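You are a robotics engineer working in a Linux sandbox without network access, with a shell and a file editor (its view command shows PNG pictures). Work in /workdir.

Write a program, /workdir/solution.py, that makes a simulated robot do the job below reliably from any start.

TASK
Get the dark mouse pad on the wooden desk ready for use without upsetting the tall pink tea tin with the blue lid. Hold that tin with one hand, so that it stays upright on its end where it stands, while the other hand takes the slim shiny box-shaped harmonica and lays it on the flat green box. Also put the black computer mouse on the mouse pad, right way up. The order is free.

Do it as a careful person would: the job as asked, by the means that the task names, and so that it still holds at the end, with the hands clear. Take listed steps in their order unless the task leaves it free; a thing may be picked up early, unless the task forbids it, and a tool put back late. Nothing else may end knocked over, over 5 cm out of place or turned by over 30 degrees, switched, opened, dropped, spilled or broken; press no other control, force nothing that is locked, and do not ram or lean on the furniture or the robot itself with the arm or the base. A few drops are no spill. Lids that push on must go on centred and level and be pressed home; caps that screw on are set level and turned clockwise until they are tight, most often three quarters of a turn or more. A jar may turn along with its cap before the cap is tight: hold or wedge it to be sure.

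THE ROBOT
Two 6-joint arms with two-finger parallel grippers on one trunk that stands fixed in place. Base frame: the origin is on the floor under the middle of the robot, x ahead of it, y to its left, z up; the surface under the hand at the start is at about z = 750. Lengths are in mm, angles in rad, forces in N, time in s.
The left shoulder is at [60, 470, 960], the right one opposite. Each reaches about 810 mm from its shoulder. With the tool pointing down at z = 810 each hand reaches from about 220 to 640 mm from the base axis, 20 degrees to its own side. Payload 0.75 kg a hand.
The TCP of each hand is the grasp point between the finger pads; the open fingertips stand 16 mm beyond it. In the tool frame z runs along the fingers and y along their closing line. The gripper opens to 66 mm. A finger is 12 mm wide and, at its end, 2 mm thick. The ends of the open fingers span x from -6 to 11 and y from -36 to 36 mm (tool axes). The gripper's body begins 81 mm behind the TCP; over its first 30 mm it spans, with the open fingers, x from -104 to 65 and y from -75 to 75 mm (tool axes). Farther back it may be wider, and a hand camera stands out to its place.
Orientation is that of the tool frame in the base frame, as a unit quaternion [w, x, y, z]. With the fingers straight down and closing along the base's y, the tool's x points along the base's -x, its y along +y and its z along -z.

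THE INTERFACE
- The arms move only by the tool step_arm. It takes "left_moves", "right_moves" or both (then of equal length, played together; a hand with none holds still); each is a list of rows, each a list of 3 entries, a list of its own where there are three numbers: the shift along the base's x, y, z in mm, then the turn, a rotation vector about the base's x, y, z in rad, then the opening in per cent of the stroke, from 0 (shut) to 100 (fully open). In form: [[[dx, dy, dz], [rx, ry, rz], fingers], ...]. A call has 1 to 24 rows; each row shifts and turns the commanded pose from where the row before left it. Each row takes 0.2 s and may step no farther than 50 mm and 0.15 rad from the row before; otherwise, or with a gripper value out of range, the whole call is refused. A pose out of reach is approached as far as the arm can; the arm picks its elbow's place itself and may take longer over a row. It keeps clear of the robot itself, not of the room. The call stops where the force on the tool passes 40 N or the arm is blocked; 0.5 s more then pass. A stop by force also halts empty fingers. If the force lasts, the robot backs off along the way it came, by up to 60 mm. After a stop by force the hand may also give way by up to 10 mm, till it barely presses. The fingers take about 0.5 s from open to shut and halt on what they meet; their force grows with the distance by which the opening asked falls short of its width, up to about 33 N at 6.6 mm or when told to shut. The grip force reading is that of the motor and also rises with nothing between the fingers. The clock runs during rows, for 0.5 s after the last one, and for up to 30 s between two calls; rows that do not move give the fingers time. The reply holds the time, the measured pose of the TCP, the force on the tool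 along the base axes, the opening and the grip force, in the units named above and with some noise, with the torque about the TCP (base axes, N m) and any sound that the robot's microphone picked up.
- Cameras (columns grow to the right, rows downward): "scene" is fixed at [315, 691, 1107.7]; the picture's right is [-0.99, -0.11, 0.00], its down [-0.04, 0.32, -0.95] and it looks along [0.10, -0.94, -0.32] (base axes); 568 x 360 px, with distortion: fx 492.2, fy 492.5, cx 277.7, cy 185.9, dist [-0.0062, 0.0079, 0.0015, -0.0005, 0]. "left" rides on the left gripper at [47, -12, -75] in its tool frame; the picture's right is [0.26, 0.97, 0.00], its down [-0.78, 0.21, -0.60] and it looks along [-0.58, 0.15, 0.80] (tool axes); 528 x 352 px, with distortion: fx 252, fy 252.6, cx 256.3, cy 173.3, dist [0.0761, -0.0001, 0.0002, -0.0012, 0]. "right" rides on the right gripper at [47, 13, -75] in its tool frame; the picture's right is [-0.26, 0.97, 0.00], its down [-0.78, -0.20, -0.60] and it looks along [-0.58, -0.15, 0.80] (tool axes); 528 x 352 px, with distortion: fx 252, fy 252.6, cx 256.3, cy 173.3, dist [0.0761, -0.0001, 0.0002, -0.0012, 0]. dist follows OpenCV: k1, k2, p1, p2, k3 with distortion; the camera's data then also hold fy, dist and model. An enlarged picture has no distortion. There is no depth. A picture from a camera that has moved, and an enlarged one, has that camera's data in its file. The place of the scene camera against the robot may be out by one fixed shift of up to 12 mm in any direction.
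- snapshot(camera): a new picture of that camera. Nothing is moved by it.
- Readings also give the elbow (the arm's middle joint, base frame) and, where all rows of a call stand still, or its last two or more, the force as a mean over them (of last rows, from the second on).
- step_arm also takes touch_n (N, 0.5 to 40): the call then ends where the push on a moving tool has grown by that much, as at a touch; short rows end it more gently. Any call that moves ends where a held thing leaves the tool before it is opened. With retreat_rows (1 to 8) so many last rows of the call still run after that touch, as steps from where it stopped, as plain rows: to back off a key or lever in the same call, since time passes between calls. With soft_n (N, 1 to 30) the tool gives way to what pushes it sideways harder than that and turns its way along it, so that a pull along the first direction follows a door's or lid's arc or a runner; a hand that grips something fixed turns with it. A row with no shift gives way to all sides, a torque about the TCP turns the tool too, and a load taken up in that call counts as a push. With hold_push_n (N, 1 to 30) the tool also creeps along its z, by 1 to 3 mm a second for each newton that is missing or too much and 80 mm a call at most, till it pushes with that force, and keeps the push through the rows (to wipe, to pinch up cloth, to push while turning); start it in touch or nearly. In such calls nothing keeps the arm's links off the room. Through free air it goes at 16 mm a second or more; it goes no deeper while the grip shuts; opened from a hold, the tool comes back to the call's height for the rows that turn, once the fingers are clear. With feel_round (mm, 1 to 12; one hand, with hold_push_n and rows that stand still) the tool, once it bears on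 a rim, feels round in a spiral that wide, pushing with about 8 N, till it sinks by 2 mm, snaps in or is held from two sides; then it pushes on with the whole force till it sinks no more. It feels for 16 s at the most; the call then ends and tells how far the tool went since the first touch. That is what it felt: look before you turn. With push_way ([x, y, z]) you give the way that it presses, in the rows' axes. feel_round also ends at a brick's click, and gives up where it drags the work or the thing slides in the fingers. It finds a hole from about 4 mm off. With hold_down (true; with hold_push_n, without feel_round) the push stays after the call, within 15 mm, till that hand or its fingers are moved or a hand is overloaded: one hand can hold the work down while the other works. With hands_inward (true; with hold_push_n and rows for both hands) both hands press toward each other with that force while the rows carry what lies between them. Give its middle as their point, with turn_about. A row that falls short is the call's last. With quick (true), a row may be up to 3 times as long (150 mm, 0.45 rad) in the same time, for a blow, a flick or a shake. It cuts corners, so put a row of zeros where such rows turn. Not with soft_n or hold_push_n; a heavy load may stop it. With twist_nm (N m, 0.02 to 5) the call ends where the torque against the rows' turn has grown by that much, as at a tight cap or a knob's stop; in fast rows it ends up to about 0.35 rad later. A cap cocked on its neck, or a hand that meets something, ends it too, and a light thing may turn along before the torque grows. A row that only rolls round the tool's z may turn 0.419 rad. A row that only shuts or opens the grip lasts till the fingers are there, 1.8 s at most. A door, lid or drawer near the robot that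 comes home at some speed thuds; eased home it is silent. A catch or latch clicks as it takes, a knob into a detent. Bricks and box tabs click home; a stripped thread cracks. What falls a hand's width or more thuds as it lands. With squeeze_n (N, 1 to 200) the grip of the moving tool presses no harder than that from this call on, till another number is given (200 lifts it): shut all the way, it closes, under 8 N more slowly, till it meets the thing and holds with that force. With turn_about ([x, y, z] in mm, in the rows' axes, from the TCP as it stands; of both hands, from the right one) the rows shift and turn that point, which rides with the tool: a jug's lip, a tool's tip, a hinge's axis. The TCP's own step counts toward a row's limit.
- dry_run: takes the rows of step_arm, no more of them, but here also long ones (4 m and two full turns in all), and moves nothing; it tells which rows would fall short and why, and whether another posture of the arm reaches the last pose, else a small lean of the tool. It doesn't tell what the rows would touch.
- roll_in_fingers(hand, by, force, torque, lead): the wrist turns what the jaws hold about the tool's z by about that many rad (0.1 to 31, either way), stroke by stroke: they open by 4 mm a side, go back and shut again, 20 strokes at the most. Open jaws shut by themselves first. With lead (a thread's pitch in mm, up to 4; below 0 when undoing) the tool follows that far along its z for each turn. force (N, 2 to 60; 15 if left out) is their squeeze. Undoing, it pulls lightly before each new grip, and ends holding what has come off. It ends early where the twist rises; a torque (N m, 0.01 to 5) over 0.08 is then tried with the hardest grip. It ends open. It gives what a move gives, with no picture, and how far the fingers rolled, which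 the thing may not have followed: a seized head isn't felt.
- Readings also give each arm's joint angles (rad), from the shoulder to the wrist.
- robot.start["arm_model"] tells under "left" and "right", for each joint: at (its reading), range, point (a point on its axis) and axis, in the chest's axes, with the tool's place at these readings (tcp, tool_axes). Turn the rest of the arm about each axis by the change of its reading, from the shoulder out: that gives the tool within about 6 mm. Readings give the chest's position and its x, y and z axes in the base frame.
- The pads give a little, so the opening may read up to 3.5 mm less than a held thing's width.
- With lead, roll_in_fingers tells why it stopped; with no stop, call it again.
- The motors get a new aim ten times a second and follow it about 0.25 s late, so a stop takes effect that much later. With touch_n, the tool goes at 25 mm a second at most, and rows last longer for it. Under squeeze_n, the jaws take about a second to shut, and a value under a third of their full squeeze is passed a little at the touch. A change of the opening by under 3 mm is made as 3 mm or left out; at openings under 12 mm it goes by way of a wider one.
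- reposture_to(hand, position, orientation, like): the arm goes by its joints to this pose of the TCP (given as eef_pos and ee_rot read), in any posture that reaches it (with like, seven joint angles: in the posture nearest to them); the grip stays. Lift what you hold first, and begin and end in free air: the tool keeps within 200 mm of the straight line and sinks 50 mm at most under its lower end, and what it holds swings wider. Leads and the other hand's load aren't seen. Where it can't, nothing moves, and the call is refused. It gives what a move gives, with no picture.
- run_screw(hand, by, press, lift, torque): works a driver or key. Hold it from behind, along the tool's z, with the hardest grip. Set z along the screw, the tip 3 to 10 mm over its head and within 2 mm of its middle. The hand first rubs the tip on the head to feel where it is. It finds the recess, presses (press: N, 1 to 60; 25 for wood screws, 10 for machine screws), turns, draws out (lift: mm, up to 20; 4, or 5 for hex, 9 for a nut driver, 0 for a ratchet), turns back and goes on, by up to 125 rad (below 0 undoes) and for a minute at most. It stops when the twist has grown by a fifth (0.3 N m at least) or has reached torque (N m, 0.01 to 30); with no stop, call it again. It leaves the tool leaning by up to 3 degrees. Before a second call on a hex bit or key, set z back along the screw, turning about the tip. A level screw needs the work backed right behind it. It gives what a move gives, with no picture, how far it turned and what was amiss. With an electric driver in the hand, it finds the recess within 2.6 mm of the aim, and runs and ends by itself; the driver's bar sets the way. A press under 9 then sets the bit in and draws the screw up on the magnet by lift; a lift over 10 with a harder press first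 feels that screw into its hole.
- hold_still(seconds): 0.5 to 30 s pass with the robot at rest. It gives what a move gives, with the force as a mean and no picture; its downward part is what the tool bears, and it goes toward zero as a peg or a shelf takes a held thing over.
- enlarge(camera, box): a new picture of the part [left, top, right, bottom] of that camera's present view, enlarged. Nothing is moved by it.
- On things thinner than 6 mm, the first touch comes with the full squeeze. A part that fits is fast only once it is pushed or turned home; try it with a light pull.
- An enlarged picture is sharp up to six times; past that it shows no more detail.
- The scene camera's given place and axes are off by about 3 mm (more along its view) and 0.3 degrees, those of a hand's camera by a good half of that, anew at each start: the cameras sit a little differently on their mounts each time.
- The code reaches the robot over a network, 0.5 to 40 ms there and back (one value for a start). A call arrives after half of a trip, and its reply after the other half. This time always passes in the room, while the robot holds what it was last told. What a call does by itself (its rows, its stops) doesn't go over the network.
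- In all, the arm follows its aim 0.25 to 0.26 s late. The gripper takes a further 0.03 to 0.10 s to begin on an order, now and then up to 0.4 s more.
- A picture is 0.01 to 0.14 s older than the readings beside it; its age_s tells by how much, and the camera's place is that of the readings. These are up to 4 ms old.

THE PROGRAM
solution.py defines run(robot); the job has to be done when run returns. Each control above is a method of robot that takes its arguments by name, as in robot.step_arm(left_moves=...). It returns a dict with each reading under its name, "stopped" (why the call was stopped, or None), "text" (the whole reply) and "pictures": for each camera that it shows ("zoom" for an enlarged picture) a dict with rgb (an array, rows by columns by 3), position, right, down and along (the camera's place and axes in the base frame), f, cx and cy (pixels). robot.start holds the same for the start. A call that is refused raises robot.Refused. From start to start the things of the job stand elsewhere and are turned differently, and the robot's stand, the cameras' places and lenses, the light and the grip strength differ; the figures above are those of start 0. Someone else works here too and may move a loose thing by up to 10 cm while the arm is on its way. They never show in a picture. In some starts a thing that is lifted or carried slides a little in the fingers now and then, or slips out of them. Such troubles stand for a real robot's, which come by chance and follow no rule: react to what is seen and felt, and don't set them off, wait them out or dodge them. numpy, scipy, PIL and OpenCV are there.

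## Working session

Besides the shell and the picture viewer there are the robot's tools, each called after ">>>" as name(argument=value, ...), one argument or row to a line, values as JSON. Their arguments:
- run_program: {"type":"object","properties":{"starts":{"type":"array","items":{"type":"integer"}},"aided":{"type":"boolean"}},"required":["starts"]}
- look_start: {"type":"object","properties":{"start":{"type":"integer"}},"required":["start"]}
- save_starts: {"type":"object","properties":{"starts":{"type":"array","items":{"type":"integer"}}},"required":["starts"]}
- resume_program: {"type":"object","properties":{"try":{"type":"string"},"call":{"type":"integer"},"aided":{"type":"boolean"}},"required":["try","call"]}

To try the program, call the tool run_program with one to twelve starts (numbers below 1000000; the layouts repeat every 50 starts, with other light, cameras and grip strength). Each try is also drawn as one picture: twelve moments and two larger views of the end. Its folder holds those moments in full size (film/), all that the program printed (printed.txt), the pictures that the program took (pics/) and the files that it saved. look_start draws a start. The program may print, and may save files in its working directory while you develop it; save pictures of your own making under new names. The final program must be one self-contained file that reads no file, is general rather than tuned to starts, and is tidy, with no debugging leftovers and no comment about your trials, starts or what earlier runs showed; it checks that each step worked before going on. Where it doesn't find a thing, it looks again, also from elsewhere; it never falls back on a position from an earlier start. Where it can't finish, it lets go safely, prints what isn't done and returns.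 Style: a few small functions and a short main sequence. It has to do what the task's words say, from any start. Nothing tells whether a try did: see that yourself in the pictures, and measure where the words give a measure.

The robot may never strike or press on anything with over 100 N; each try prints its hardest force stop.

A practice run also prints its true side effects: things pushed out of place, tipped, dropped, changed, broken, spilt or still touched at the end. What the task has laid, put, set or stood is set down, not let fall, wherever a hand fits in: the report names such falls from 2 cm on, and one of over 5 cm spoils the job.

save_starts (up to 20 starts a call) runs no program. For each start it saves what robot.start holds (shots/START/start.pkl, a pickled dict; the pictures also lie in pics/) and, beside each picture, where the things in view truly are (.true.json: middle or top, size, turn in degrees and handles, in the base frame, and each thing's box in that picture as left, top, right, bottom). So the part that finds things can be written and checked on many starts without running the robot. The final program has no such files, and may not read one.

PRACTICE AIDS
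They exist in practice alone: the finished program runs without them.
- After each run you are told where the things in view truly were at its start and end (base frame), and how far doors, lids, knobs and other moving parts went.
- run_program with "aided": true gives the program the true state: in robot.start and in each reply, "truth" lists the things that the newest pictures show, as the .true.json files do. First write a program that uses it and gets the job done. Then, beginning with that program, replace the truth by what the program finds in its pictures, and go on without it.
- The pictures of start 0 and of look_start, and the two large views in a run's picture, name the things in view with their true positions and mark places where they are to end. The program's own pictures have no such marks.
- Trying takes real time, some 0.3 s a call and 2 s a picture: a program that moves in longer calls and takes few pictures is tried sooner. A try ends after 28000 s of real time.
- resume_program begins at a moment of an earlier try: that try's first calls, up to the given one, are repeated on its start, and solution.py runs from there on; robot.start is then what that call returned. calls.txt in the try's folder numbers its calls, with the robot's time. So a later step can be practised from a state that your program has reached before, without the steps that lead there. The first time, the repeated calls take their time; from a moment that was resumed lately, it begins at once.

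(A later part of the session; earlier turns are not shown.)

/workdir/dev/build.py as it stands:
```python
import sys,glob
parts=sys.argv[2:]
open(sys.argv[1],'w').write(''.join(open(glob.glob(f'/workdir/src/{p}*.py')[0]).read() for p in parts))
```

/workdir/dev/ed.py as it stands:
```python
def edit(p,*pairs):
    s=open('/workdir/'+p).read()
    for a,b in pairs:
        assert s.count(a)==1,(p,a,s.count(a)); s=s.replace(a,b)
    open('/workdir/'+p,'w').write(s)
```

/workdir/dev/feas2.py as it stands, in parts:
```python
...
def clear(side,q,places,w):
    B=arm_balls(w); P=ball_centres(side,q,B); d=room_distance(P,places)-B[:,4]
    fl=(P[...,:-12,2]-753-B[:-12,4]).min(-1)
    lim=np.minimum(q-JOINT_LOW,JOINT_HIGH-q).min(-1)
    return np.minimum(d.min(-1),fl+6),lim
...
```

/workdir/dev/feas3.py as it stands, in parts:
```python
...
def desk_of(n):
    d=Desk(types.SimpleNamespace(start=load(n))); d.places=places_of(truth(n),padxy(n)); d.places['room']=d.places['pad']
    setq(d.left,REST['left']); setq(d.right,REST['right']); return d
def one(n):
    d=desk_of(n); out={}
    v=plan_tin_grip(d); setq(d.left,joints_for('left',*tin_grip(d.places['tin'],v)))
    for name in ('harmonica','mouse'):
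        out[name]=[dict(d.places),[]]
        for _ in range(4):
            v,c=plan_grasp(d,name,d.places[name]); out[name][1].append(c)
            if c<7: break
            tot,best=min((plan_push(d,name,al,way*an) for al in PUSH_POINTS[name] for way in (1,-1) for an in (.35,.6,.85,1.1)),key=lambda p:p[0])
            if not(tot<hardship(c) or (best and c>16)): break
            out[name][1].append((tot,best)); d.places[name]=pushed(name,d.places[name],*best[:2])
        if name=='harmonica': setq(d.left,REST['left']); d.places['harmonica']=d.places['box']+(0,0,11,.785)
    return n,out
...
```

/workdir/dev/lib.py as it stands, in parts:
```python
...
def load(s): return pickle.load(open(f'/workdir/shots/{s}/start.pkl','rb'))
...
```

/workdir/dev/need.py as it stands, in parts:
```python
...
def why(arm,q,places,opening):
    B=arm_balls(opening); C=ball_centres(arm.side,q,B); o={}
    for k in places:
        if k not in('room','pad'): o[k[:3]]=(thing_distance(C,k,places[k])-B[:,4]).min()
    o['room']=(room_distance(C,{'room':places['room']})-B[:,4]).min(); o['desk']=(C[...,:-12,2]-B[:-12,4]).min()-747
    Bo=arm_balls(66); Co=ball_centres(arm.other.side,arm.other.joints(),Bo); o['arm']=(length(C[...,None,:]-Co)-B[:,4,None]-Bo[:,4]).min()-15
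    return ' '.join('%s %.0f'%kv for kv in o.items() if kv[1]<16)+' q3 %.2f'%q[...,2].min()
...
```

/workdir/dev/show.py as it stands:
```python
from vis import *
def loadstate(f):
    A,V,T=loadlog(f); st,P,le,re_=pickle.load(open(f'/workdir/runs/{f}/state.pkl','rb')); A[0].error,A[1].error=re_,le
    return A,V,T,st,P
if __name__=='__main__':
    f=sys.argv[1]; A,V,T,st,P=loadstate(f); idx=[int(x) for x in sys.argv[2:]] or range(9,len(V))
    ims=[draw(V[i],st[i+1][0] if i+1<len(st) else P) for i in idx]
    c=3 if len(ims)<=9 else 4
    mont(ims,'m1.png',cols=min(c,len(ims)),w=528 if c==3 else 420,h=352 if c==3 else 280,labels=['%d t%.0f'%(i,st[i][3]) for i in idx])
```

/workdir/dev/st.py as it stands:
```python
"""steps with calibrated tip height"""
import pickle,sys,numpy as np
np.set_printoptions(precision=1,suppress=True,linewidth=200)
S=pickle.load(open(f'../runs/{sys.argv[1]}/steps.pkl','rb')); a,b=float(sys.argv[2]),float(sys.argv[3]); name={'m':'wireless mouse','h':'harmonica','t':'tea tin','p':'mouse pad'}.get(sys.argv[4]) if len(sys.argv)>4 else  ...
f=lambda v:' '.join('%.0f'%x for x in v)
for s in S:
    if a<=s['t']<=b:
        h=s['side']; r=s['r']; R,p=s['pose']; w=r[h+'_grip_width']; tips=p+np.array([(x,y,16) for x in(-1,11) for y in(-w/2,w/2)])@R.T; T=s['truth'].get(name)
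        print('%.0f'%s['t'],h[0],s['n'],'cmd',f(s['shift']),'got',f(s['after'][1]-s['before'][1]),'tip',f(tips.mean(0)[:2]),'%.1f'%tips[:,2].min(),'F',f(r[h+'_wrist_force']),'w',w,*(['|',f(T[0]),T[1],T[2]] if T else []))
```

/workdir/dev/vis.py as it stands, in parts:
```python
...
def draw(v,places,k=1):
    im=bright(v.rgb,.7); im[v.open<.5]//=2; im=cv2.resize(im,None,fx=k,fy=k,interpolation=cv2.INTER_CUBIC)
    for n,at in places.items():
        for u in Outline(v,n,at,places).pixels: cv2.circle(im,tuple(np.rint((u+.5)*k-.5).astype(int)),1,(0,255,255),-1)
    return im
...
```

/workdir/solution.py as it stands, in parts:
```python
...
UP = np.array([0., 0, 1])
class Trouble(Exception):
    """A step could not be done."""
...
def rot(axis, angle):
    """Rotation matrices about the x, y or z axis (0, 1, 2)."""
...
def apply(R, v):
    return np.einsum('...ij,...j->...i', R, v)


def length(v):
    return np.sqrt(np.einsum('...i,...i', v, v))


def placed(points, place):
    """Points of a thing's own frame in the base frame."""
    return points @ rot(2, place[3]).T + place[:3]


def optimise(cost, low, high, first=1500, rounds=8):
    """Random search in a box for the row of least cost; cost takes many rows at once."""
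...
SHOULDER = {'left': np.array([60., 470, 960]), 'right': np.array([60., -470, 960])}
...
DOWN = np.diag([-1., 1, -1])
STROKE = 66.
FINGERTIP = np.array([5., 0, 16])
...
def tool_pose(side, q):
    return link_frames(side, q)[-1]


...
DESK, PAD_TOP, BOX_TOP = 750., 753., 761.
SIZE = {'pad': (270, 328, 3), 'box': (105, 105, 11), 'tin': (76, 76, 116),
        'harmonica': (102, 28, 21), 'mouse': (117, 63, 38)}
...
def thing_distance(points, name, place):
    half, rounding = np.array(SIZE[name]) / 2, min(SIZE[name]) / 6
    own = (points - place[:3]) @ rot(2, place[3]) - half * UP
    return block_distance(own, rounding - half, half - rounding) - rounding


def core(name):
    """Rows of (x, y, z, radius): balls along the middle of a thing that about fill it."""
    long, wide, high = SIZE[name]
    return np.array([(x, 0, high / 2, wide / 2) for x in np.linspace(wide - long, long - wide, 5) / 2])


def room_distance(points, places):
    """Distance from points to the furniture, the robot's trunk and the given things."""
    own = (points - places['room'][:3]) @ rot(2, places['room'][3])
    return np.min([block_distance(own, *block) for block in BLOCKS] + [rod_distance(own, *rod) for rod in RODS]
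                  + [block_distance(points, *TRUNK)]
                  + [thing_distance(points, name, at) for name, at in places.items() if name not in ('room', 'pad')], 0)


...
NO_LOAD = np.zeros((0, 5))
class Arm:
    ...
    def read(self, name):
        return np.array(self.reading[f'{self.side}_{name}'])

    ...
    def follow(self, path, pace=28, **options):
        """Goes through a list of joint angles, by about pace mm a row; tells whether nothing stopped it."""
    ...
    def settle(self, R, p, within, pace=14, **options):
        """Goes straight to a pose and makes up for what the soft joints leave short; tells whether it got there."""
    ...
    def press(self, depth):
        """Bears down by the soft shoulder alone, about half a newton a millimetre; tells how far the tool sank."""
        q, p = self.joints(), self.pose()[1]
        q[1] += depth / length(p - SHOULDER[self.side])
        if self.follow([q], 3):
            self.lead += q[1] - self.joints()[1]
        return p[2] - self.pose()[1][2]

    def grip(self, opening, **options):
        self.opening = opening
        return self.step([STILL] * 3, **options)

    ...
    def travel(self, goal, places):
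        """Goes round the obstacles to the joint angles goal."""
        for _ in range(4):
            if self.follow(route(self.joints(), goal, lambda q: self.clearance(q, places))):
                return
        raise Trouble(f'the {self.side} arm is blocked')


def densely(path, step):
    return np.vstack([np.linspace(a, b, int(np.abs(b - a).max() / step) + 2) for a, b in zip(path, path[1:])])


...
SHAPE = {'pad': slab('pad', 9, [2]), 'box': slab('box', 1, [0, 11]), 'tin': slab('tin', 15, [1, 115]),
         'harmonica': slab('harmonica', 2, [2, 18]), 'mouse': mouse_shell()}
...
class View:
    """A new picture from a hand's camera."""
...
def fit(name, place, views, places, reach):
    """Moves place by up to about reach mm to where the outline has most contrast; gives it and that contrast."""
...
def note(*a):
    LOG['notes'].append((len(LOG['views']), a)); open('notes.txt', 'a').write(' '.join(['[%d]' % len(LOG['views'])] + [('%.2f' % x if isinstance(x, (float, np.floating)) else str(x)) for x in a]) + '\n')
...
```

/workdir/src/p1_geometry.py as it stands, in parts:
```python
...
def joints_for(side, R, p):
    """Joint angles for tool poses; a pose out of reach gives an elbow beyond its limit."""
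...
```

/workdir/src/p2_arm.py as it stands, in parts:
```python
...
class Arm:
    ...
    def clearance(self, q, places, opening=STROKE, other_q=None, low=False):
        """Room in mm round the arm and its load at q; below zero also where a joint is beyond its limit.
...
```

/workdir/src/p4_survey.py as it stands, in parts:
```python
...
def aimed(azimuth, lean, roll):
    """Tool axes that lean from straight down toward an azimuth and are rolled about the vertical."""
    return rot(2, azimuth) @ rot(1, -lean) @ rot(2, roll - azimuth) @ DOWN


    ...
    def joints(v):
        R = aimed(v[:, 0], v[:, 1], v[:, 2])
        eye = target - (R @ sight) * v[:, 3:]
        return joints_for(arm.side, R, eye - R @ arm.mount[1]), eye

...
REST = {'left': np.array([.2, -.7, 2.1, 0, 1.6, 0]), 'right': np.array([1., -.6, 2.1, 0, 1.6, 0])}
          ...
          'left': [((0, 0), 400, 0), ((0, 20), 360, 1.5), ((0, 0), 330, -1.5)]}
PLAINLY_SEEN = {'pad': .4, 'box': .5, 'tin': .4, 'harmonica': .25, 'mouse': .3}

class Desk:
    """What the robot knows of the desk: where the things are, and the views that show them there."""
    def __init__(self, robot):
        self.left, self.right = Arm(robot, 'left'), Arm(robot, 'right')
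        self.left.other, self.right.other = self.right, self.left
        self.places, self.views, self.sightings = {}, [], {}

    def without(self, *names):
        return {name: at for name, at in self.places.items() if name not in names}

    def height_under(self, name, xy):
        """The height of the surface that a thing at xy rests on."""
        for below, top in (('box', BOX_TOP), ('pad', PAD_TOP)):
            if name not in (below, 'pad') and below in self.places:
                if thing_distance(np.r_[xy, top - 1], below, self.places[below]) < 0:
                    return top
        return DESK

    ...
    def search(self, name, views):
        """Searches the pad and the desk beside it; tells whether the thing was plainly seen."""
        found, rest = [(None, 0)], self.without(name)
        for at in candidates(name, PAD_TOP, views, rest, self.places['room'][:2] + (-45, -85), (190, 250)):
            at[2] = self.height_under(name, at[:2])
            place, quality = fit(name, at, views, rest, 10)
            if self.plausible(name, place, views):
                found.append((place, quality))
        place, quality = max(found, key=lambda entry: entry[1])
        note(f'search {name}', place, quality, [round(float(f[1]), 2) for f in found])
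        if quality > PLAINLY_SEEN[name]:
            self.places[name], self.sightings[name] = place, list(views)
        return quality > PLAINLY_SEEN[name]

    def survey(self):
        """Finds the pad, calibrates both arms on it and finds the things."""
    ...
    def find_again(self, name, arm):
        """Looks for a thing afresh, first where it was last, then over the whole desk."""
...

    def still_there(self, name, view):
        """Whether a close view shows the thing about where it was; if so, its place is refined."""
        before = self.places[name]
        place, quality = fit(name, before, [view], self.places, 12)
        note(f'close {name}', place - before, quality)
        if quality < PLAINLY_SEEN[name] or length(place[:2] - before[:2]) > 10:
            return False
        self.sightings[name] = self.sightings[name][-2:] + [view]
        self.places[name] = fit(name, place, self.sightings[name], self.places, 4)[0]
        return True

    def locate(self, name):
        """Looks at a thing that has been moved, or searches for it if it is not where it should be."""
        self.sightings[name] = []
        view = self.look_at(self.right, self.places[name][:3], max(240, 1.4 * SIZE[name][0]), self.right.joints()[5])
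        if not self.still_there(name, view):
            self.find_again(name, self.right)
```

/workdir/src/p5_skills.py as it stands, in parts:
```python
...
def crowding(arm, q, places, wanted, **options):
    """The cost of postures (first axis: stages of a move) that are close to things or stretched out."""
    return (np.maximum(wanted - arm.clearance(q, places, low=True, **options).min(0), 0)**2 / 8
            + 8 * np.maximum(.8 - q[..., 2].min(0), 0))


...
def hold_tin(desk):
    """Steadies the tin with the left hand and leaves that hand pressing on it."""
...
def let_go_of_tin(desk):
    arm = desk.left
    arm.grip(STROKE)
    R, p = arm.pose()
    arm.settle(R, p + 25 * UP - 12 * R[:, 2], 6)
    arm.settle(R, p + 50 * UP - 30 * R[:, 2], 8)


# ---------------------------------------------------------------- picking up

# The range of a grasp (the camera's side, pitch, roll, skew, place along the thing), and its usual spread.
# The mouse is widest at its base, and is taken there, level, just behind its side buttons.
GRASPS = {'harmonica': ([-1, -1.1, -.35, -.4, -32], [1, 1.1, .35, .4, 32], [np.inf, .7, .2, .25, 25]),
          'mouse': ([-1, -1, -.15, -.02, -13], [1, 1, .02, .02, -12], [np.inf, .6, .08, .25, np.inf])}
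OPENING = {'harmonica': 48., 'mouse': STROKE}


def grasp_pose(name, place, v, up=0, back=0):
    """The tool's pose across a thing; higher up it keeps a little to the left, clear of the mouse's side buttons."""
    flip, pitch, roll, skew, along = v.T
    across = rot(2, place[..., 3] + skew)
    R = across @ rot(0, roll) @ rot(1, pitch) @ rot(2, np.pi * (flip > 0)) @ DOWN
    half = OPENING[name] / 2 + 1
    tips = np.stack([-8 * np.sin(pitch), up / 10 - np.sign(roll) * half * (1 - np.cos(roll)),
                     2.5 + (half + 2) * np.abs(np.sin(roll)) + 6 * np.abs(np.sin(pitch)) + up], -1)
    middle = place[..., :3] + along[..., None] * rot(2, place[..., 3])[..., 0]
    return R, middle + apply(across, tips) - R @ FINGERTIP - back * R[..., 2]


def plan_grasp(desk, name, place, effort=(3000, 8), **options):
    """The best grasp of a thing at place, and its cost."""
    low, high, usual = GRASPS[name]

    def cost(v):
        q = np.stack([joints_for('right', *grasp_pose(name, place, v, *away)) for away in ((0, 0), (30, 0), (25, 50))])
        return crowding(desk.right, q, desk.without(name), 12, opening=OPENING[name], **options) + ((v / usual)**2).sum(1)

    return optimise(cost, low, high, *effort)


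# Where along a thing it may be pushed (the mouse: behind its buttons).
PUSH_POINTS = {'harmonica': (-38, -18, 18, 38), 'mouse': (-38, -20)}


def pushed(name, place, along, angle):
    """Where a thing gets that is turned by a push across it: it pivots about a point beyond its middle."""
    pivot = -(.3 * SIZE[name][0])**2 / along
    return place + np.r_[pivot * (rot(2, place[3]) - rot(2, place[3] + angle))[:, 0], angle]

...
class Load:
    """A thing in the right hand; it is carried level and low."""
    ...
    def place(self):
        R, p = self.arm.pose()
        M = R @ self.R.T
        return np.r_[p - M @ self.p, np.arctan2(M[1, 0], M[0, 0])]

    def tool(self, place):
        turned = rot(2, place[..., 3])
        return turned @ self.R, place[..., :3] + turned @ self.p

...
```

```bash
cd /workdir/dev; export OMP_NUM_THREADS=1 OPENBLAS_NUM_THREADS=1; python st.py 019_start6 116 150 h; python show.py 019_start6 10 11 12 13 14 15 16 17 18
```

```text
116 r 7 cmd 3 3 23 got 1 -1 1 tip 450 -13 807.6 F -0 -1 -9 w 66.0 | 456 4 763 88.0 0
118 r 7 cmd 1 3 16 got 3 5 22 tip 454 -8 829.0 F -3 -4 -6 w 66.0 | 456 4 763 88.0 0
120 r 6 cmd -3 5 -62 got -0 5 -40 tip 453 -3 788.8 F -11 -13 3 w 47.9 | 456 4 763 88.0 0
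121 r 3 cmd -0 3 -3 got 0 3 -5 tip 454 -0 783.8 F -16 -19 3 w 47.9 | 456 4 763 88.0 0
122 r 3 cmd 1 0 -11 got -1 1 -11 tip 453 1 773.1 F -18 -20 2 w 47.9 | 456 4 763 88.0 0
124 r 6 cmd 3 -1 -17 got 2 -0 -16 tip 454 1 757.0 F -10 -10 4 w 47.9 | 456 4 763 88.0 0
125 r 2 cmd -0 -0 -1 got 0 1 0 tip 455 2 757.2 F -5 -6 4 w 47.9 | 456 4 763 88.0 0
127 r 3 cmd 0 0 0 got 1 -0 0 tip 456 1 757.3 F -0 1 6 w 27.2 | 455 4 764 87.0 0
132 r 8 cmd 5 6 50 got 0 -1 19 tip 456 0 776.0 F 6 6 -9 w 27.2 | 455 3 783 87.0 1
148 r 70 cmd -77 -165 -1 got -74 -161 17 tip 375 -177 794.3 F 14 14 -6 w 27.2 | 378 -169 793 -107.0 4
150 r 9 cmd -8 -8 -33 got -6 -6 -15 tip 369 -182 779.7 F 4 3 4 w 27.2 | 372 -174 776 -106.0 0Traceback (most recent call last):
  File "/workdir/dev/show.py", line 7, in <module>
    ims=[draw(V[i],st[i+1][0] if i+1<len(st) else P) for i in idx]
         ~~~~^^^^^^^^^^^^^^^^^^^^^^^^^^^^^^^^^^^^^^^
  File "/workdir/dev/vis.py", line 20, in draw
    for u in Outline(v,n,at,places).pixels: cv2.circle(im,tuple(np.rint((u+.5)*k-.5).astype(int)),1,(0,255,255),-1)
             ~~~~~~~^^^^^^^^^^^^^^^
  File "/tmp/sol_v.py", line 415, in __init__
    ahead = (placed(SHAPE[name], place) - eye) @ R
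                    ~~~~~^^^^^^
KeyError: 'room'
```

View /workdir/dev/m1.png

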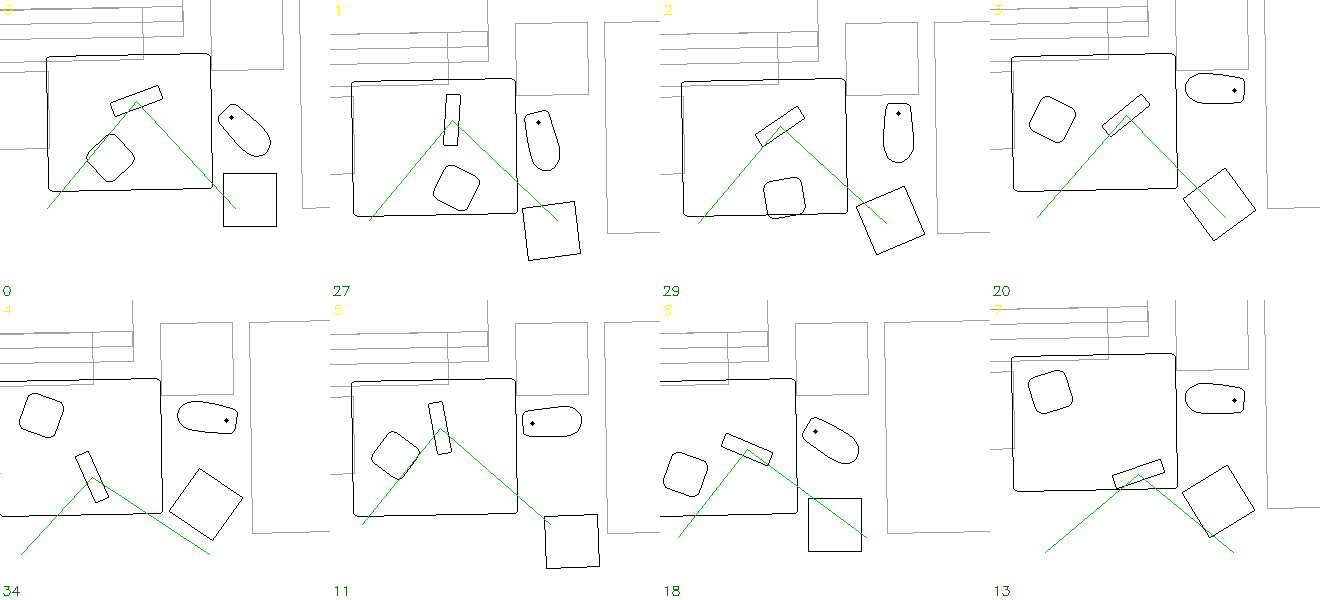

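```bash
cd /workdir/dev; export OMP_NUM_THREADS=1 OPENBLAS_NUM_THREADS=1; sed -i "s/for n,at in places.items():/for n,at in [kv for kv in places.items() if kv[0]!='room']:/" vis.py; python show.py 019_start6 10 11 12 13 14 15 16 17 18
```

```text
(no output)
```

View /workdir/dev/m1.png

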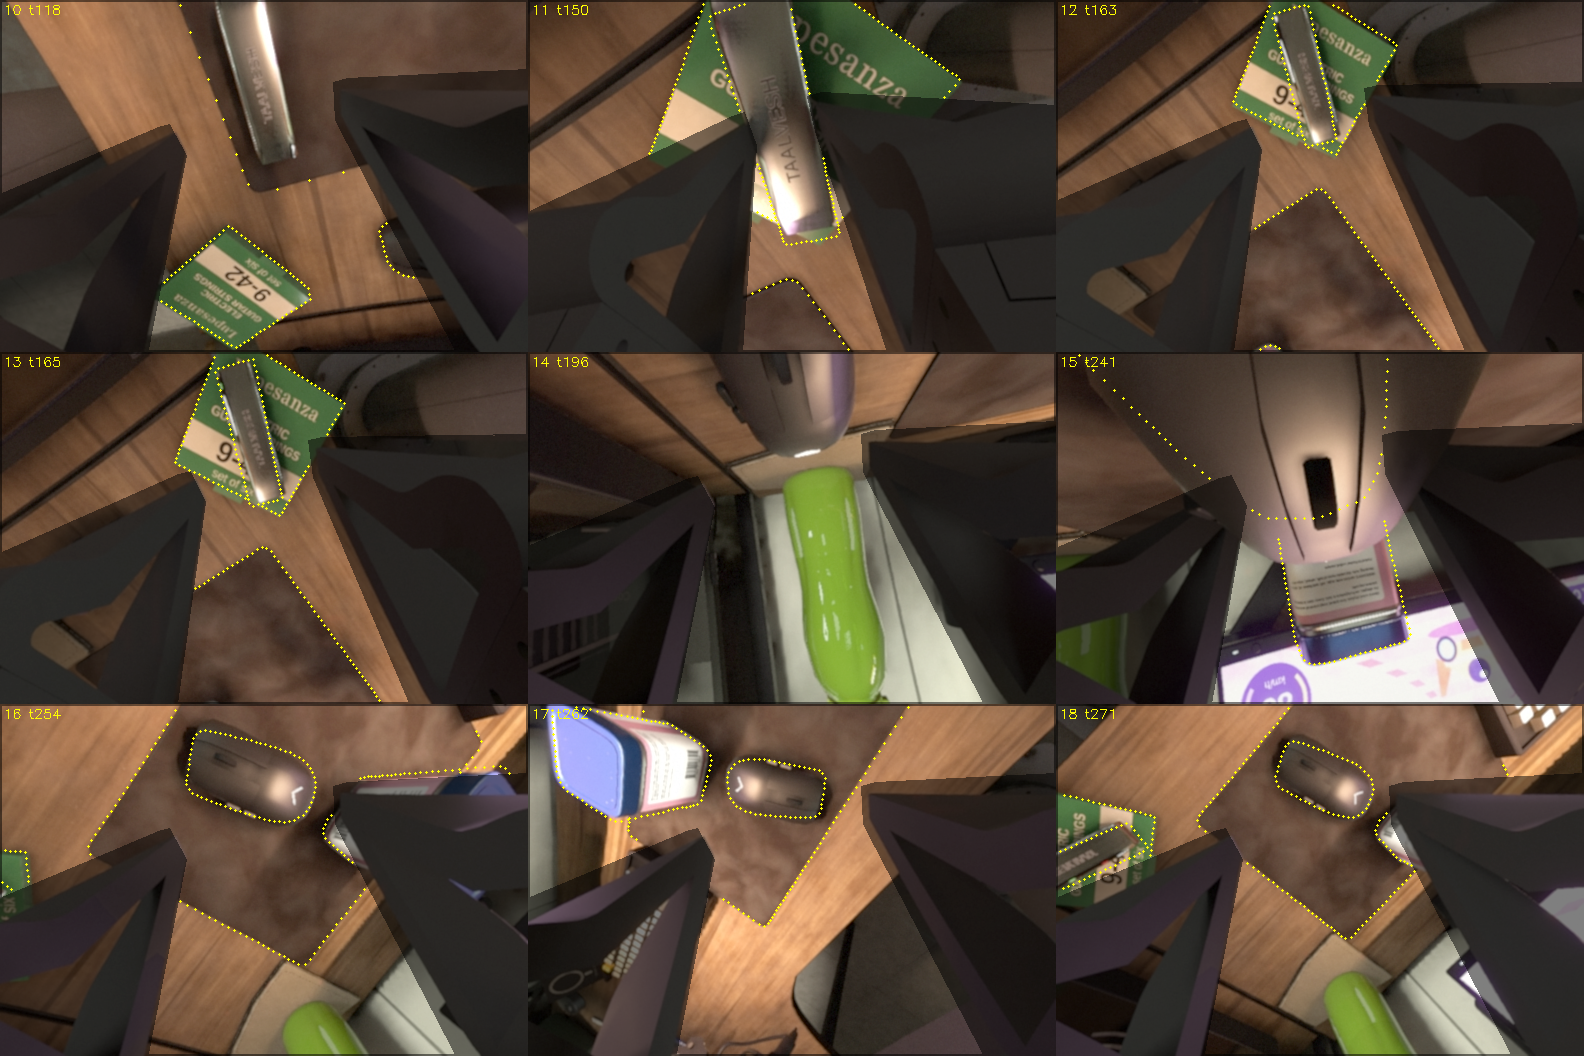

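```bash
cd /workdir/dev; export OMP_NUM_THREADS=1 OPENBLAS_NUM_THREADS=1; cat > dbg.py <<'E'
from need import *
import pickle
f='/workdir/runs/019_start5/'; st,P,le,re_=pickle.load(open(f+'state.pkl','rb')); steps=pickle.load(open(f+'steps.pkl','rb'))
d=desk_of(5); d.places=P; s=[s for s in steps if s['t']<273][-1]; d.right.reading=s['r']; d.left.reading=s['r']; d.right.error=re_; d.left.error=le
print(d.right.joints(),P)
L=Load(d,'mouse'); start=L.place(); start[2]=768; rest=d.without('mouse','pad')
for end in ([445,2,768,start[3]],[445,2,768,start[3]+1],[445,2,768,start[3]-1]):
    q=joints_for('right',*L.tool(np.linspace(start,end,6))); print(q,d.right.clearance(q,rest,low=True)); print(why(d.right,q,rest,66))
E
python dbg.py
```

```text
[ 0.75  0.93  1.09 -0.02  1.09 -0.03] {'room': array([511.11,  93.48, 750.  ,   0.02]), 'pad': array([511.11,  93.48, 750.  ,   0.02]), 'tin': array([495.73, 172.89, 753.  ,   0.1 ]), 'box': array([ 333.94, -183.26,  750.  ,   -0.05]), 'harmonica': array([ 331.25, -182.09,  761.  ,   -2.26]), 'mouse': array([ 455.07, -106.56,  750.  ,   -2.36])}
[[ 0.75  0.9   1.08 -0.02  1.13 -0.03]
 [ 0.78  0.95  0.97 -0.02  1.18  0.  ]
 [ 0.81  1.02  0.84 -0.02  1.25  0.03]
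 [ 0.84  1.11  0.66 -0.02  1.34  0.06]
 [ 0.87  1.28  0.32 -0.02  1.51  0.08]
 [ 0.89  1.34  0.05 -0.02  1.72  0.1 ]] [   9.86   17.33   18.95   23.69  -70.18 -149.26]
room 10 q3 0.05
[[ 0.75  0.9   1.08 -0.02  1.13 -0.03]
 [ 0.79  0.95  0.98 -0.01  1.18 -0.2 ]
 [ 0.82  1.01  0.86 -0.01  1.23 -0.37]
 [ 0.85  1.08  0.72 -0.    1.31 -0.54]
 [ 0.88  1.19  0.5   0.01  1.41 -0.71]
 [ 0.9   1.34  0.13  0.01  1.63 -0.88]] [   9.86   18.56   21.51   27.25  -14.35 -125.41]
room 10 q3 0.13
[[ 0.75  0.9   1.08 -0.02  1.13 -0.03]
 [ 0.78  0.96  0.96 -0.03  1.19  0.2 ]
 [ 0.81  1.03  0.83 -0.03  1.27  0.43]
 [ 0.83  1.11  0.65 -0.04  1.36  0.65]
 [ 0.85  1.27  0.33 -0.04  1.53  0.87]
 [ 0.88  1.34  0.07 -0.04  1.73  1.08]] [   9.86   16.2    16.56   20.    -64.72 -143.94]
room 10 q3 0.07
```

```bash
cd /workdir; cp -r src old/src_019; python - <<'E'
s=open('src/p5_skills.py').read()
head=s[:s.index('# ---------------------------------------------------------------- picking up')]
new='''# ---------------------------------------------------------------- picking up

GOAL = {'harmonica': 'box', 'mouse': 'pad'}
OPENING = {'harmonica': 54., 'mouse': STROKE}
# The range of a grasp (the camera's side, pitch, roll, skew, place along the thing), and its usual spread.
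# The mouse is widest at its base, and is taken there, level, just behind its side buttons.
GRASPS = {'harmonica': ([-1, -1.1, -.5, -.5, -32], [1, 1.1, .5, .5, 32], [np.inf, .7, .18, .25, 25]),
          'mouse': ([-1, -1, -.15, -.02, -13], [1, 1, .02, .02, -12], [np.inf, .6, .08, .25, np.inf])}


def in_view(R, p, back):
    """A pose drawn back along the camera's line of sight."""
    return R, p + back * (.55 * R[..., 0] - R[..., 2])


def grasp_pose(name, place, v, up=0, back=0):
    """The tool's pose across a thing; higher up it keeps a little to the left, clear of the mouse's side buttons."""
    flip, pitch, roll, skew, along = v.T
    across = rot(2, place[..., 3] + skew)
    R = across @ rot(0, roll) @ rot(1, pitch) @ rot(2, np.pi * (flip > 0)) @ DOWN
    tips = np.stack([-8 * np.sin(pitch), np.full_like(pitch, up / 10),
                     2.5 + (OPENING[name] / 2 + 2) * np.abs(np.sin(roll)) + 6 * np.abs(np.sin(pitch)) + up], -1)
    middle = place[..., :3] + along[..., None] * rot(2, place[..., 3])[..., 0]
    return in_view(R, middle + apply(across, tips) - R @ FINGERTIP, back)


def spots(desk, name, v):
    """Places on a thing's goal, by two numbers from -1 to 1 and the yaw; on the box there is only the middle."""
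    goal = GOAL[name]
    own = np.c_[v[:, :2] * (np.array(SIZE[goal][:2]) / 2 - 65).clip(0), np.full(len(v), SIZE[goal][2])]
    return np.c_[placed(own, desk.places[goal]), v[:, 2]]


def least_pitch(desk, name):
    """How far the hand has to lean to reach a free spot of a thing's goal."""
    rest = desk.without(name, GOAL[name])

    def cost(v):
        spot = spots(desk, name, v)
        q = joints_for('right', *grasp_pose(name, spot, np.pad(v[:, 3:], ((0, 0), (0, 3)))))
        tight = np.maximum(SIZE[name][0] / 2 + 10 - room_distance(spot[:, :3] + 20 * UP, rest), 0)
        return crowding(desk.right, q[None], rest, 20) + tight + 2 * v[:, 4]

    return optimise(cost, [-1, -1, -4, -1, 0], [1, 1, 4, 1, 1])[0][4]


def plan_grasp(desk, name, place, pitch=0, effort=(3000, 8), **options):
    """The best grasp of a thing at place with at least that pitch, and its cost."""
    low, high, usual = GRASPS[name]

    def cost(v):
        q = np.stack([joints_for('right', *grasp_pose(name, place, v, *away)) for away in ((0, 0), (30, 0), (25, 45))])
        return (crowding(desk.right, q, desk.without(name), 12, opening=OPENING[name], **options)
                + (np.maximum(pitch - np.abs(v[:, 1]), 0) / .04)**2 + ((v / usual)**2).sum(1))

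    return optimise(cost, low, high, *effort)


# Where along a thing it may be pushed; on the mouse these points are clear of the side buttons.
PUSH_POINTS = {'harmonica': (-38, -18, 18, 38), 'mouse': (-40, -22, 40)}


def pushed(name, place, along, angle):
    """Where a thing gets that is turned by a push across it: it pivots about a point beyond its middle."""
    pivot = -(.3 * SIZE[name][0])**2 / along
    return place + np.r_[pivot * (rot(2, place[3]) - rot(2, place[3] + angle))[:, 0], angle]


def push_pose(name, place, along, angle, w, share, gap=0, up=0, back=0):
    """The pose of the shut fingers at a share of a push; w holds their azimuth, lean, roll and height."""
    place, side, R = pushed(name, place, along, share * angle), -np.sign(along * angle), aimed(*w.T[:3])
    overhang = np.arctan2(R[..., 2] @ rot(2, place[3])[:, 1] * side, -R[..., 2, 2]) + .27
    slope = np.tan(np.clip(overhang, 0, 1.2))[..., None]
    apart = np.abs(SHAPE[name][:, 0] - along)
    section = SHAPE[name][apart < apart.min() + 8]
    rise = section[:, 2] - w[..., 3:]
    flank = (section[:, 1] + np.where(rise > 0, slope, 1) * rise + 4 * np.hypot(1, slope)).max(-1)
    tip = np.stack(np.broadcast_arrays(along, side * (flank + gap), w[..., 3] + up), -1)
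    return in_view(R, placed(tip, place) - R @ FINGERTIP, back)


def free_room(desk, name, place):
    """The gap from a thing at place to the nearest thing that it could run into."""
    edge = placed(SHAPE[name] * (1, 1, 0) + UP, place)
    to_pad = thing_distance(edge, 'pad', desk.places['pad']).min() if place[2] < PAD_TOP else np.inf
    return min(room_distance(edge, desk.without(name)).min(), to_pad)


def plan_push(desk, name, pitch, along, angle):
    """The best way to turn a thing by an angle, and the cost of that with the grasp that is to follow."""
    place, side = desk.places[name], -np.sign(along * angle) * rot(2, desk.places[name][3] + angle / 2)[:, 1]

    def cost(w):
        poses = [push_pose(name, place, along, angle, w, *stage) for stage in ((0, 10, 35, 45), (0, 10), (.5,), (1,))]
        R, p = poses[0]
        sight = apply(np.swapaxes(R, 1, 2), place[:3] - p) - desk.right.mount[1]
        over_buttons = (name == 'mouse' and along > 0) * 30 + 1
        return (crowding(desk.right, np.stack([joints_for('right', *pose) for pose in poses]), desk.without(name), 10, opening=0)
                + 20 * np.maximum(.93 - sight @ desk.right.mount[0][:, 2] / length(sight), 0)
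                + over_buttons * np.maximum(R[:, :, 2] @ side, 0) + w[:, 1]**2 + (w[:, 3] / 20)**2)

    way = [pushed(name, place, along, share * angle) for share in (0, .3, .6, 1)]
    gaps = [free_room(desk, name, at) for at in way]
    total = max(min(gaps[0], 12) - min(gaps), 0)**2 / 8 + angle**2
    if total > 12:
        return np.inf, None
    w, least = optimise(cost, [-1.5, 0, -4, 8], [2, 1.1, 4, .6 * SIZE[name][2]], 600, 6)
    if total + least > 14:
        return np.inf, None
    return total + least + hardship(plan_grasp(desk, name, way[-1], pitch, (600, 5))[1]), (along, angle, w)


def hardship(cost):
    """A grasp's cost on the scale of pushes; from 16 on the hand may brush something."""
    return 4 * np.log1p(cost / 3) + 12 * (cost > 16)


def approach(desk, name, pose):
    """Brings the open right hand to a pose over a thing; tells whether the thing is still there."""
    desk.right.opening = STROKE
    desk.right.travel(joints_for('right', *pose), desk.places)
    desk.right.settle(*pose, 8)
    return desk.still_there(name, View(desk.right))


def back_off(arm, opening):
    """Stops bearing down, opens the fingers and lifts them clear."""
    arm.follow([arm.joints()])
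    arm.grip(opening)
    arm.load = NO_LOAD
    R, p = arm.pose()
    arm.settle(R, p + 50 * UP, 8, 10)


def push(desk, name, along, angle, w):
    arm = desk.right

    def pose(*stage):
        return push_pose(name, desk.places[name], along, angle, w, *stage)

    if approach(desk, name, pose(0, 10, 35, 45)):
        arm.grip(0, squeeze_n=10)
        arm.settle(*pose(0, 10, 35), 4)
        if arm.settle(*pose(0, 10), 2.5, 8):
            arm.follow([joints_for('right', *pose(*stage)) for stage in [*np.linspace(0, 1, 8)[:, None], (1, 8)]], 6)
            desk.places[name] = pushed(name, desk.places[name], along, angle)
        back_off(arm, 0)
        arm.grip(STROKE)


def holds(arm, name):
    return {'harmonica': 19 < arm.read('grip_width') < 42, 'mouse': 52 < arm.read('grip_width') < 65}[name]


def grasp(desk, name, v):
    """Takes a thing with the right hand, fingertips on the desk; tells whether it is held."""
    arm = desk.right
    if not approach(desk, name, grasp_pose(name, desk.places[name], v, 25, 45)):
        return False
    arm.opening = OPENING[name]
    arm.settle(*grasp_pose(name, desk.places[name], v, 30), 3)
    arm.settle(*grasp_pose(name, desk.places[name], v, 18), 2, 8)
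    down = arm.settle(*grasp_pose(name, desk.places[name], v, 2), 3, 5)
    arm.press(9 + 12 * abs(v[2]))
    note('down', (arm.pose()[1] - grasp_pose(name, desk.places[name], v)[1]) @ rot(2, desk.places[name][3]), arm.read('wrist_force'))
    if down:
        arm.grip(0, squeeze_n=30)
        note('closed', arm.read('grip_width'), arm.read('finger_force'))
        if holds(arm, name):
            return True
    back_off(arm, OPENING[name])
    return False


def pick(desk, name):
    """Grasps a thing, or only turns it if it lies badly for the hand; gives the load, if there is one."""
    pitch = least_pitch(desk, name)
    v, cost = plan_grasp(desk, name, desk.places[name], pitch)
    note('grasp', name, pitch, v, cost)
    if cost > 7:
        total, best = min((plan_push(desk, name, pitch, along, way * angle) for along in PUSH_POINTS[name]
                           for way in (1, -1) for angle in (.3, .55, .8, 1.05, 1.3)), key=lambda plan: plan[0])
        note('shove', best, total)
        if total < hardship(cost):
            return push(desk, name, *best)
    if cost > 45:
        raise Trouble(f'the {name} lies where the hand cannot take it')
    return Load(desk, name, v) if grasp(desk, name, v) else None


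# ---------------------------------------------------------------- carrying and setting down

CARRY_HEIGHT = 778.


class Load:
    """A thing in the right hand, which has squared it up. Its place has a fifth number: its roll."""

    def __init__(self, desk, name, v):
        self.desk, self.name, self.arm = desk, name, desk.right
        self.R, self.p = grasp_pose(name, np.zeros(4), v * (1, 1, 0, 0, 1), -2.5)
        self.arm.load = np.array([(4, *(ball[:3] - self.p) @ self.R, ball[3]) for ball in core(name)])
        del desk.places[name]

    def place(self):
        R, p = self.arm.pose()
        M = R @ self.R.T
        return np.r_[p - M @ self.p, np.arctan2(M[1, 0], M[0, 0]), np.arcsin(M[2, 1])]

    def joints(self, place):
        turned = rot(2, place[..., 3]) @ rot(0, place[..., 4])
        return joints_for('right', turned @ self.R, place[..., :3] + turned @ self.p)

    def plan(self):
        """A low way over the desk to a free spot of the goal (on the box: along a diagonal)."""
        goal, start = GOAL[self.name], self.place()
        rest, opening = self.desk.without(goal), OPENING[self.name]
        start[2] = CARRY_HEIGHT

        def ways(v):
            spot = np.c_[spots(self.desk, self.name, v) + (0, 0, 0, start[3]), np.zeros(len(v))]
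            end = np.where(np.arange(5) == 2, CARRY_HEIGHT, spot)
            via = (start + end) / 2 + v[:, 3:]
            return np.concatenate([np.linspace(start + 0 * end, via, 6), np.linspace(via, end, 6)[1:], [spot]])

        def cost(v):
            way = ways(v)
            q = self.joints(way)
            return (crowding(self.arm, q[2:], rest, 16, opening=opening) + crowding(self.arm, q[1:2], rest, 8, opening=opening)
                    + crowding(self.arm, q[-1:], rest, 35, opening=opening) / 20 + (np.diff(q, axis=0)**2).sum((0, 2))
                    + (v[:, :2]**4).sum(1) + length(v[:, 3:5]) / 100 + v[:, 5] / 8 + (v[:, 6:]**2).sum(1)
                    + 8 * (goal == 'box') * np.cos(2 * (way[-1, :, 3] - self.desk.places[goal][3]))**2)

        best, least = optimise(cost, [-1, -1, -3.3, -150, -150, 0, -1, -.3], [1, 1, 3.3, 150, 150, 40, 1, .3], 1000, 10)
        note('carry', best, least)
        if least > 60:
            raise Trouble(f'there is no way for the {self.name} to the {goal}')
        return ways(best[None])[:, 0]

    def carry(self):
        """Goes to above the goal as last seen; gives the spot on it, or None if the thing has slipped out."""
        way = self.plan()
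        for stretch, pace in ((way[:1], 8), (way[1:6], 18), (way[6:-1], 18)):
            now = self.place()
            now[3] += np.round((stretch[0, 3] - now[3]) / (2 * np.pi)) * 2 * np.pi
            self.arm.follow(self.joints(densely([now, *stretch], 4)), pace)
            if not holds(self.arm, self.name):
                return None
        return way[-1]

    def set_down(self, spot=None):
        """Lowers the thing by the soft shoulder till it rests on the spot, or on what is under it, and lets go."""
        spot = self.place() if spot is None else spot
        spot[2] = self.desk.height_under(self.name, spot[:2])
        if holds(self.arm, self.name):
            above = self.joints(spot)
            above[1] -= 18 / length(spot[:3] - SHOULDER['right'])
            self.arm.settle(*tool_pose('right', above), 4)
            self.arm.press(self.place()[2] - spot[2] + 9)
        self.desk.places[self.name] = np.r_[self.place()[:2], spot[2], self.place()[3]]
        note('set', self.place() - spot, self.arm.read('wrist_force'), self.arm.read('grip_width'))
        back_off(self.arm, OPENING[self.name])


def deliver(desk, load):
    """Carries a load to its goal, makes sure that the box is still there, and sets the load down."""
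    goal, spot = GOAL[load.name], None
    try:
        for _ in range(3):
            spot, before = load.carry(), desk.places[goal]
            if spot is None or goal == 'pad':
                break
            if desk.still_there(goal, View(load.arm), {load.name: load.place()}):
                spot[:2] += desk.places[goal][:2] - before[:2]
                break
            spot, q = None, load.arm.joints()
            desk.find_again(goal, load.arm)
            load.arm.travel(q, desk.places)
    finally:
        load.set_down(spot)


def lies_on_goal(desk, name):
    goal = GOAL[name]
    own = (desk.places[name][:3] - desk.places[goal][:3]) @ rot(2, desk.places[goal][3])
    return (np.abs(own[:2]) < np.array(SIZE[goal][:2]) / 2 - {'box': 30, 'pad': 50}[goal]).all()


def bring(desk, name):
    """Brings a thing onto its goal, looking again and starting over after a push, a miss or a slip."""
    for _ in range(10):
        load = pick(desk, name)
        if load:
            deliver(desk, load)
            desk.locate(GOAL[name])
        desk.locate(name)
        if lies_on_goal(desk, name):
            return
    raise Trouble(f'the {name} could not be brought onto the {GOAL[name]}')


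def move_harmonica(desk):
    hold_tin(desk)
    try:
        bring(desk, 'harmonica')
    finally:
        desk.left.reading = desk.right.reading
        note('tin after', desk.left.pose()[1], desk.left.read('wrist_force'), desk.left.read('grip_width'), desk.left.read('finger_force'))
        let_go_of_tin(desk)
        desk.left.travel(REST['left'], desk.places)


def run(robot):
    desk = Desk(robot)
    desk.survey()
    for job in (move_harmonica, lambda desk: bring(desk, 'mouse')):
        try:
            job(desk)
        except Trouble as trouble:
            print('Not done:', trouble)
    desk.right.travel(REST['right'], desk.places)
'''
open('src/p5_skills.py','w').write(head+new)
import sys; sys.path.insert(0,'dev')
from ed import edit
edit('src/p4_survey.py',('''    def still_there(self, name, view):
        """Whether a close view shows the thing about where it was; if so, its place is refined."""
        before = self.places[name]
        place, quality = fit(name, before, [view], self.places, 12)
        note(f'close {name}', place - before, quality)
        if quality < PLAINLY_SEEN[name] or length(place[:2] - before[:2]) > 10:
            return False
        self.sightings[name] = self.sightings[name][-2:] + [view]
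        self.places[name] = fit(name, place, self.sightings[name], self.places, 4)[0]
        return True
''','''    def still_there(self, name, view, held=None):
        """Whether a close view shows the thing about where it was; if so, its place is refined."""
        before = self.places[name]
        place, quality = fit(name, before, [view], {**self.places, **(held or {})}, 12)
        note(f'close {name}', place - before, quality)
        if quality < PLAINLY_SEEN[name] or length(place[:2] - before[:2]) > 11:
            return False
        self.places[name] = place
        return True
'''),('''        self.sightings[name] = []
''','''        self.places[name][2] = self.height_under(name, self.places[name][:2])
'''),('''            self.places[name], self.sightings[name] = place, list(views)''','''            self.places[name] = place'''),
('self.places, self.views, self.sightings = {}, [], {}','self.places, self.views = {}, []'),
("'mouse': .3}","'mouse': .25}"))
edit('dev/feas3.py',("v,c=plan_grasp(d,name,d.places[name]);","pitch=least_pitch(d,name); v,c=plan_grasp(d,name,d.places[name],pitch);"),
("plan_push(d,name,al,way*an)","plan_push(d,name,pitch,al,way*an)"),("(.35,.6,.85,1.1)","(.3,.55,.8,1.05,1.3)"),("if not(tot<hardship(c) or (best and c>16))","if not tot<hardship(c)"))
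E
export OMP_NUM_THREADS=1 OPENBLAS_NUM_THREADS=1; python dev/build.py solution.py p1 p2 p3 p4 p5 x0; cd dev; time timeout 570 python feas3.py
```

```text
0 har 10
1 mou 68 (1: -40 0.55 lean 0.47 h 8) 0
5 mou 112 (3: 40 1.30 lean 0.55 h 8) 1
7 mou 39 (2: 40 -0.80 lean 0.70 h 8) 1
11 mou 204 (14: 40 1.30 lean 0.70 h 22) 2
12 mou 40 (2: -22 -0.55 lean 0.63 h 8) 0
13 mou 697 (3: -22 0.80 lean 0.82 h 21) 0
17 har 7 (3: 18 -0.80 lean 0.72 h 11) 0
17 mou 32 (3: -40 0.55 lean 0.72 h 8) 2
18 mou 355 (7: -40 -0.80 lean 0.89 h 23) 1
20 har 12 (6: 38 -0.55 lean 0.80 h 10) 6
20 mou 1066 (6: -40 1.05 lean 0.88 h 23) 1
23 mou 13 (3: -40 -0.55 lean 0.80 h 8) 1
26 mou 36 (2: -22 -0.55 lean 0.62 h 16) 0
27 har 29
28 mou 142 (3: -22 -0.80 lean 0.77 h 18) 0
29 har 18
30 mou 79 (3: -40 -0.55 lean 0.91 h 9) 2
31 mou 167 (3: -40 0.55 lean 0.49 h 8) 0
34 mou 922
35 mou 116 (3: -40 1.05 lean 0.72 h 8) 0
36 mou 8 (3: 40 -0.55 lean 0.66 h 14) 1
38 mou 60 (2: -40 -0.55 lean 0.34 h 8) 1
39 mou 203 (9: -22 -0.80 lean 0.79 h 23) 1
real	5m24.286s
user	9m40.070s
sys	0m57.508s
```

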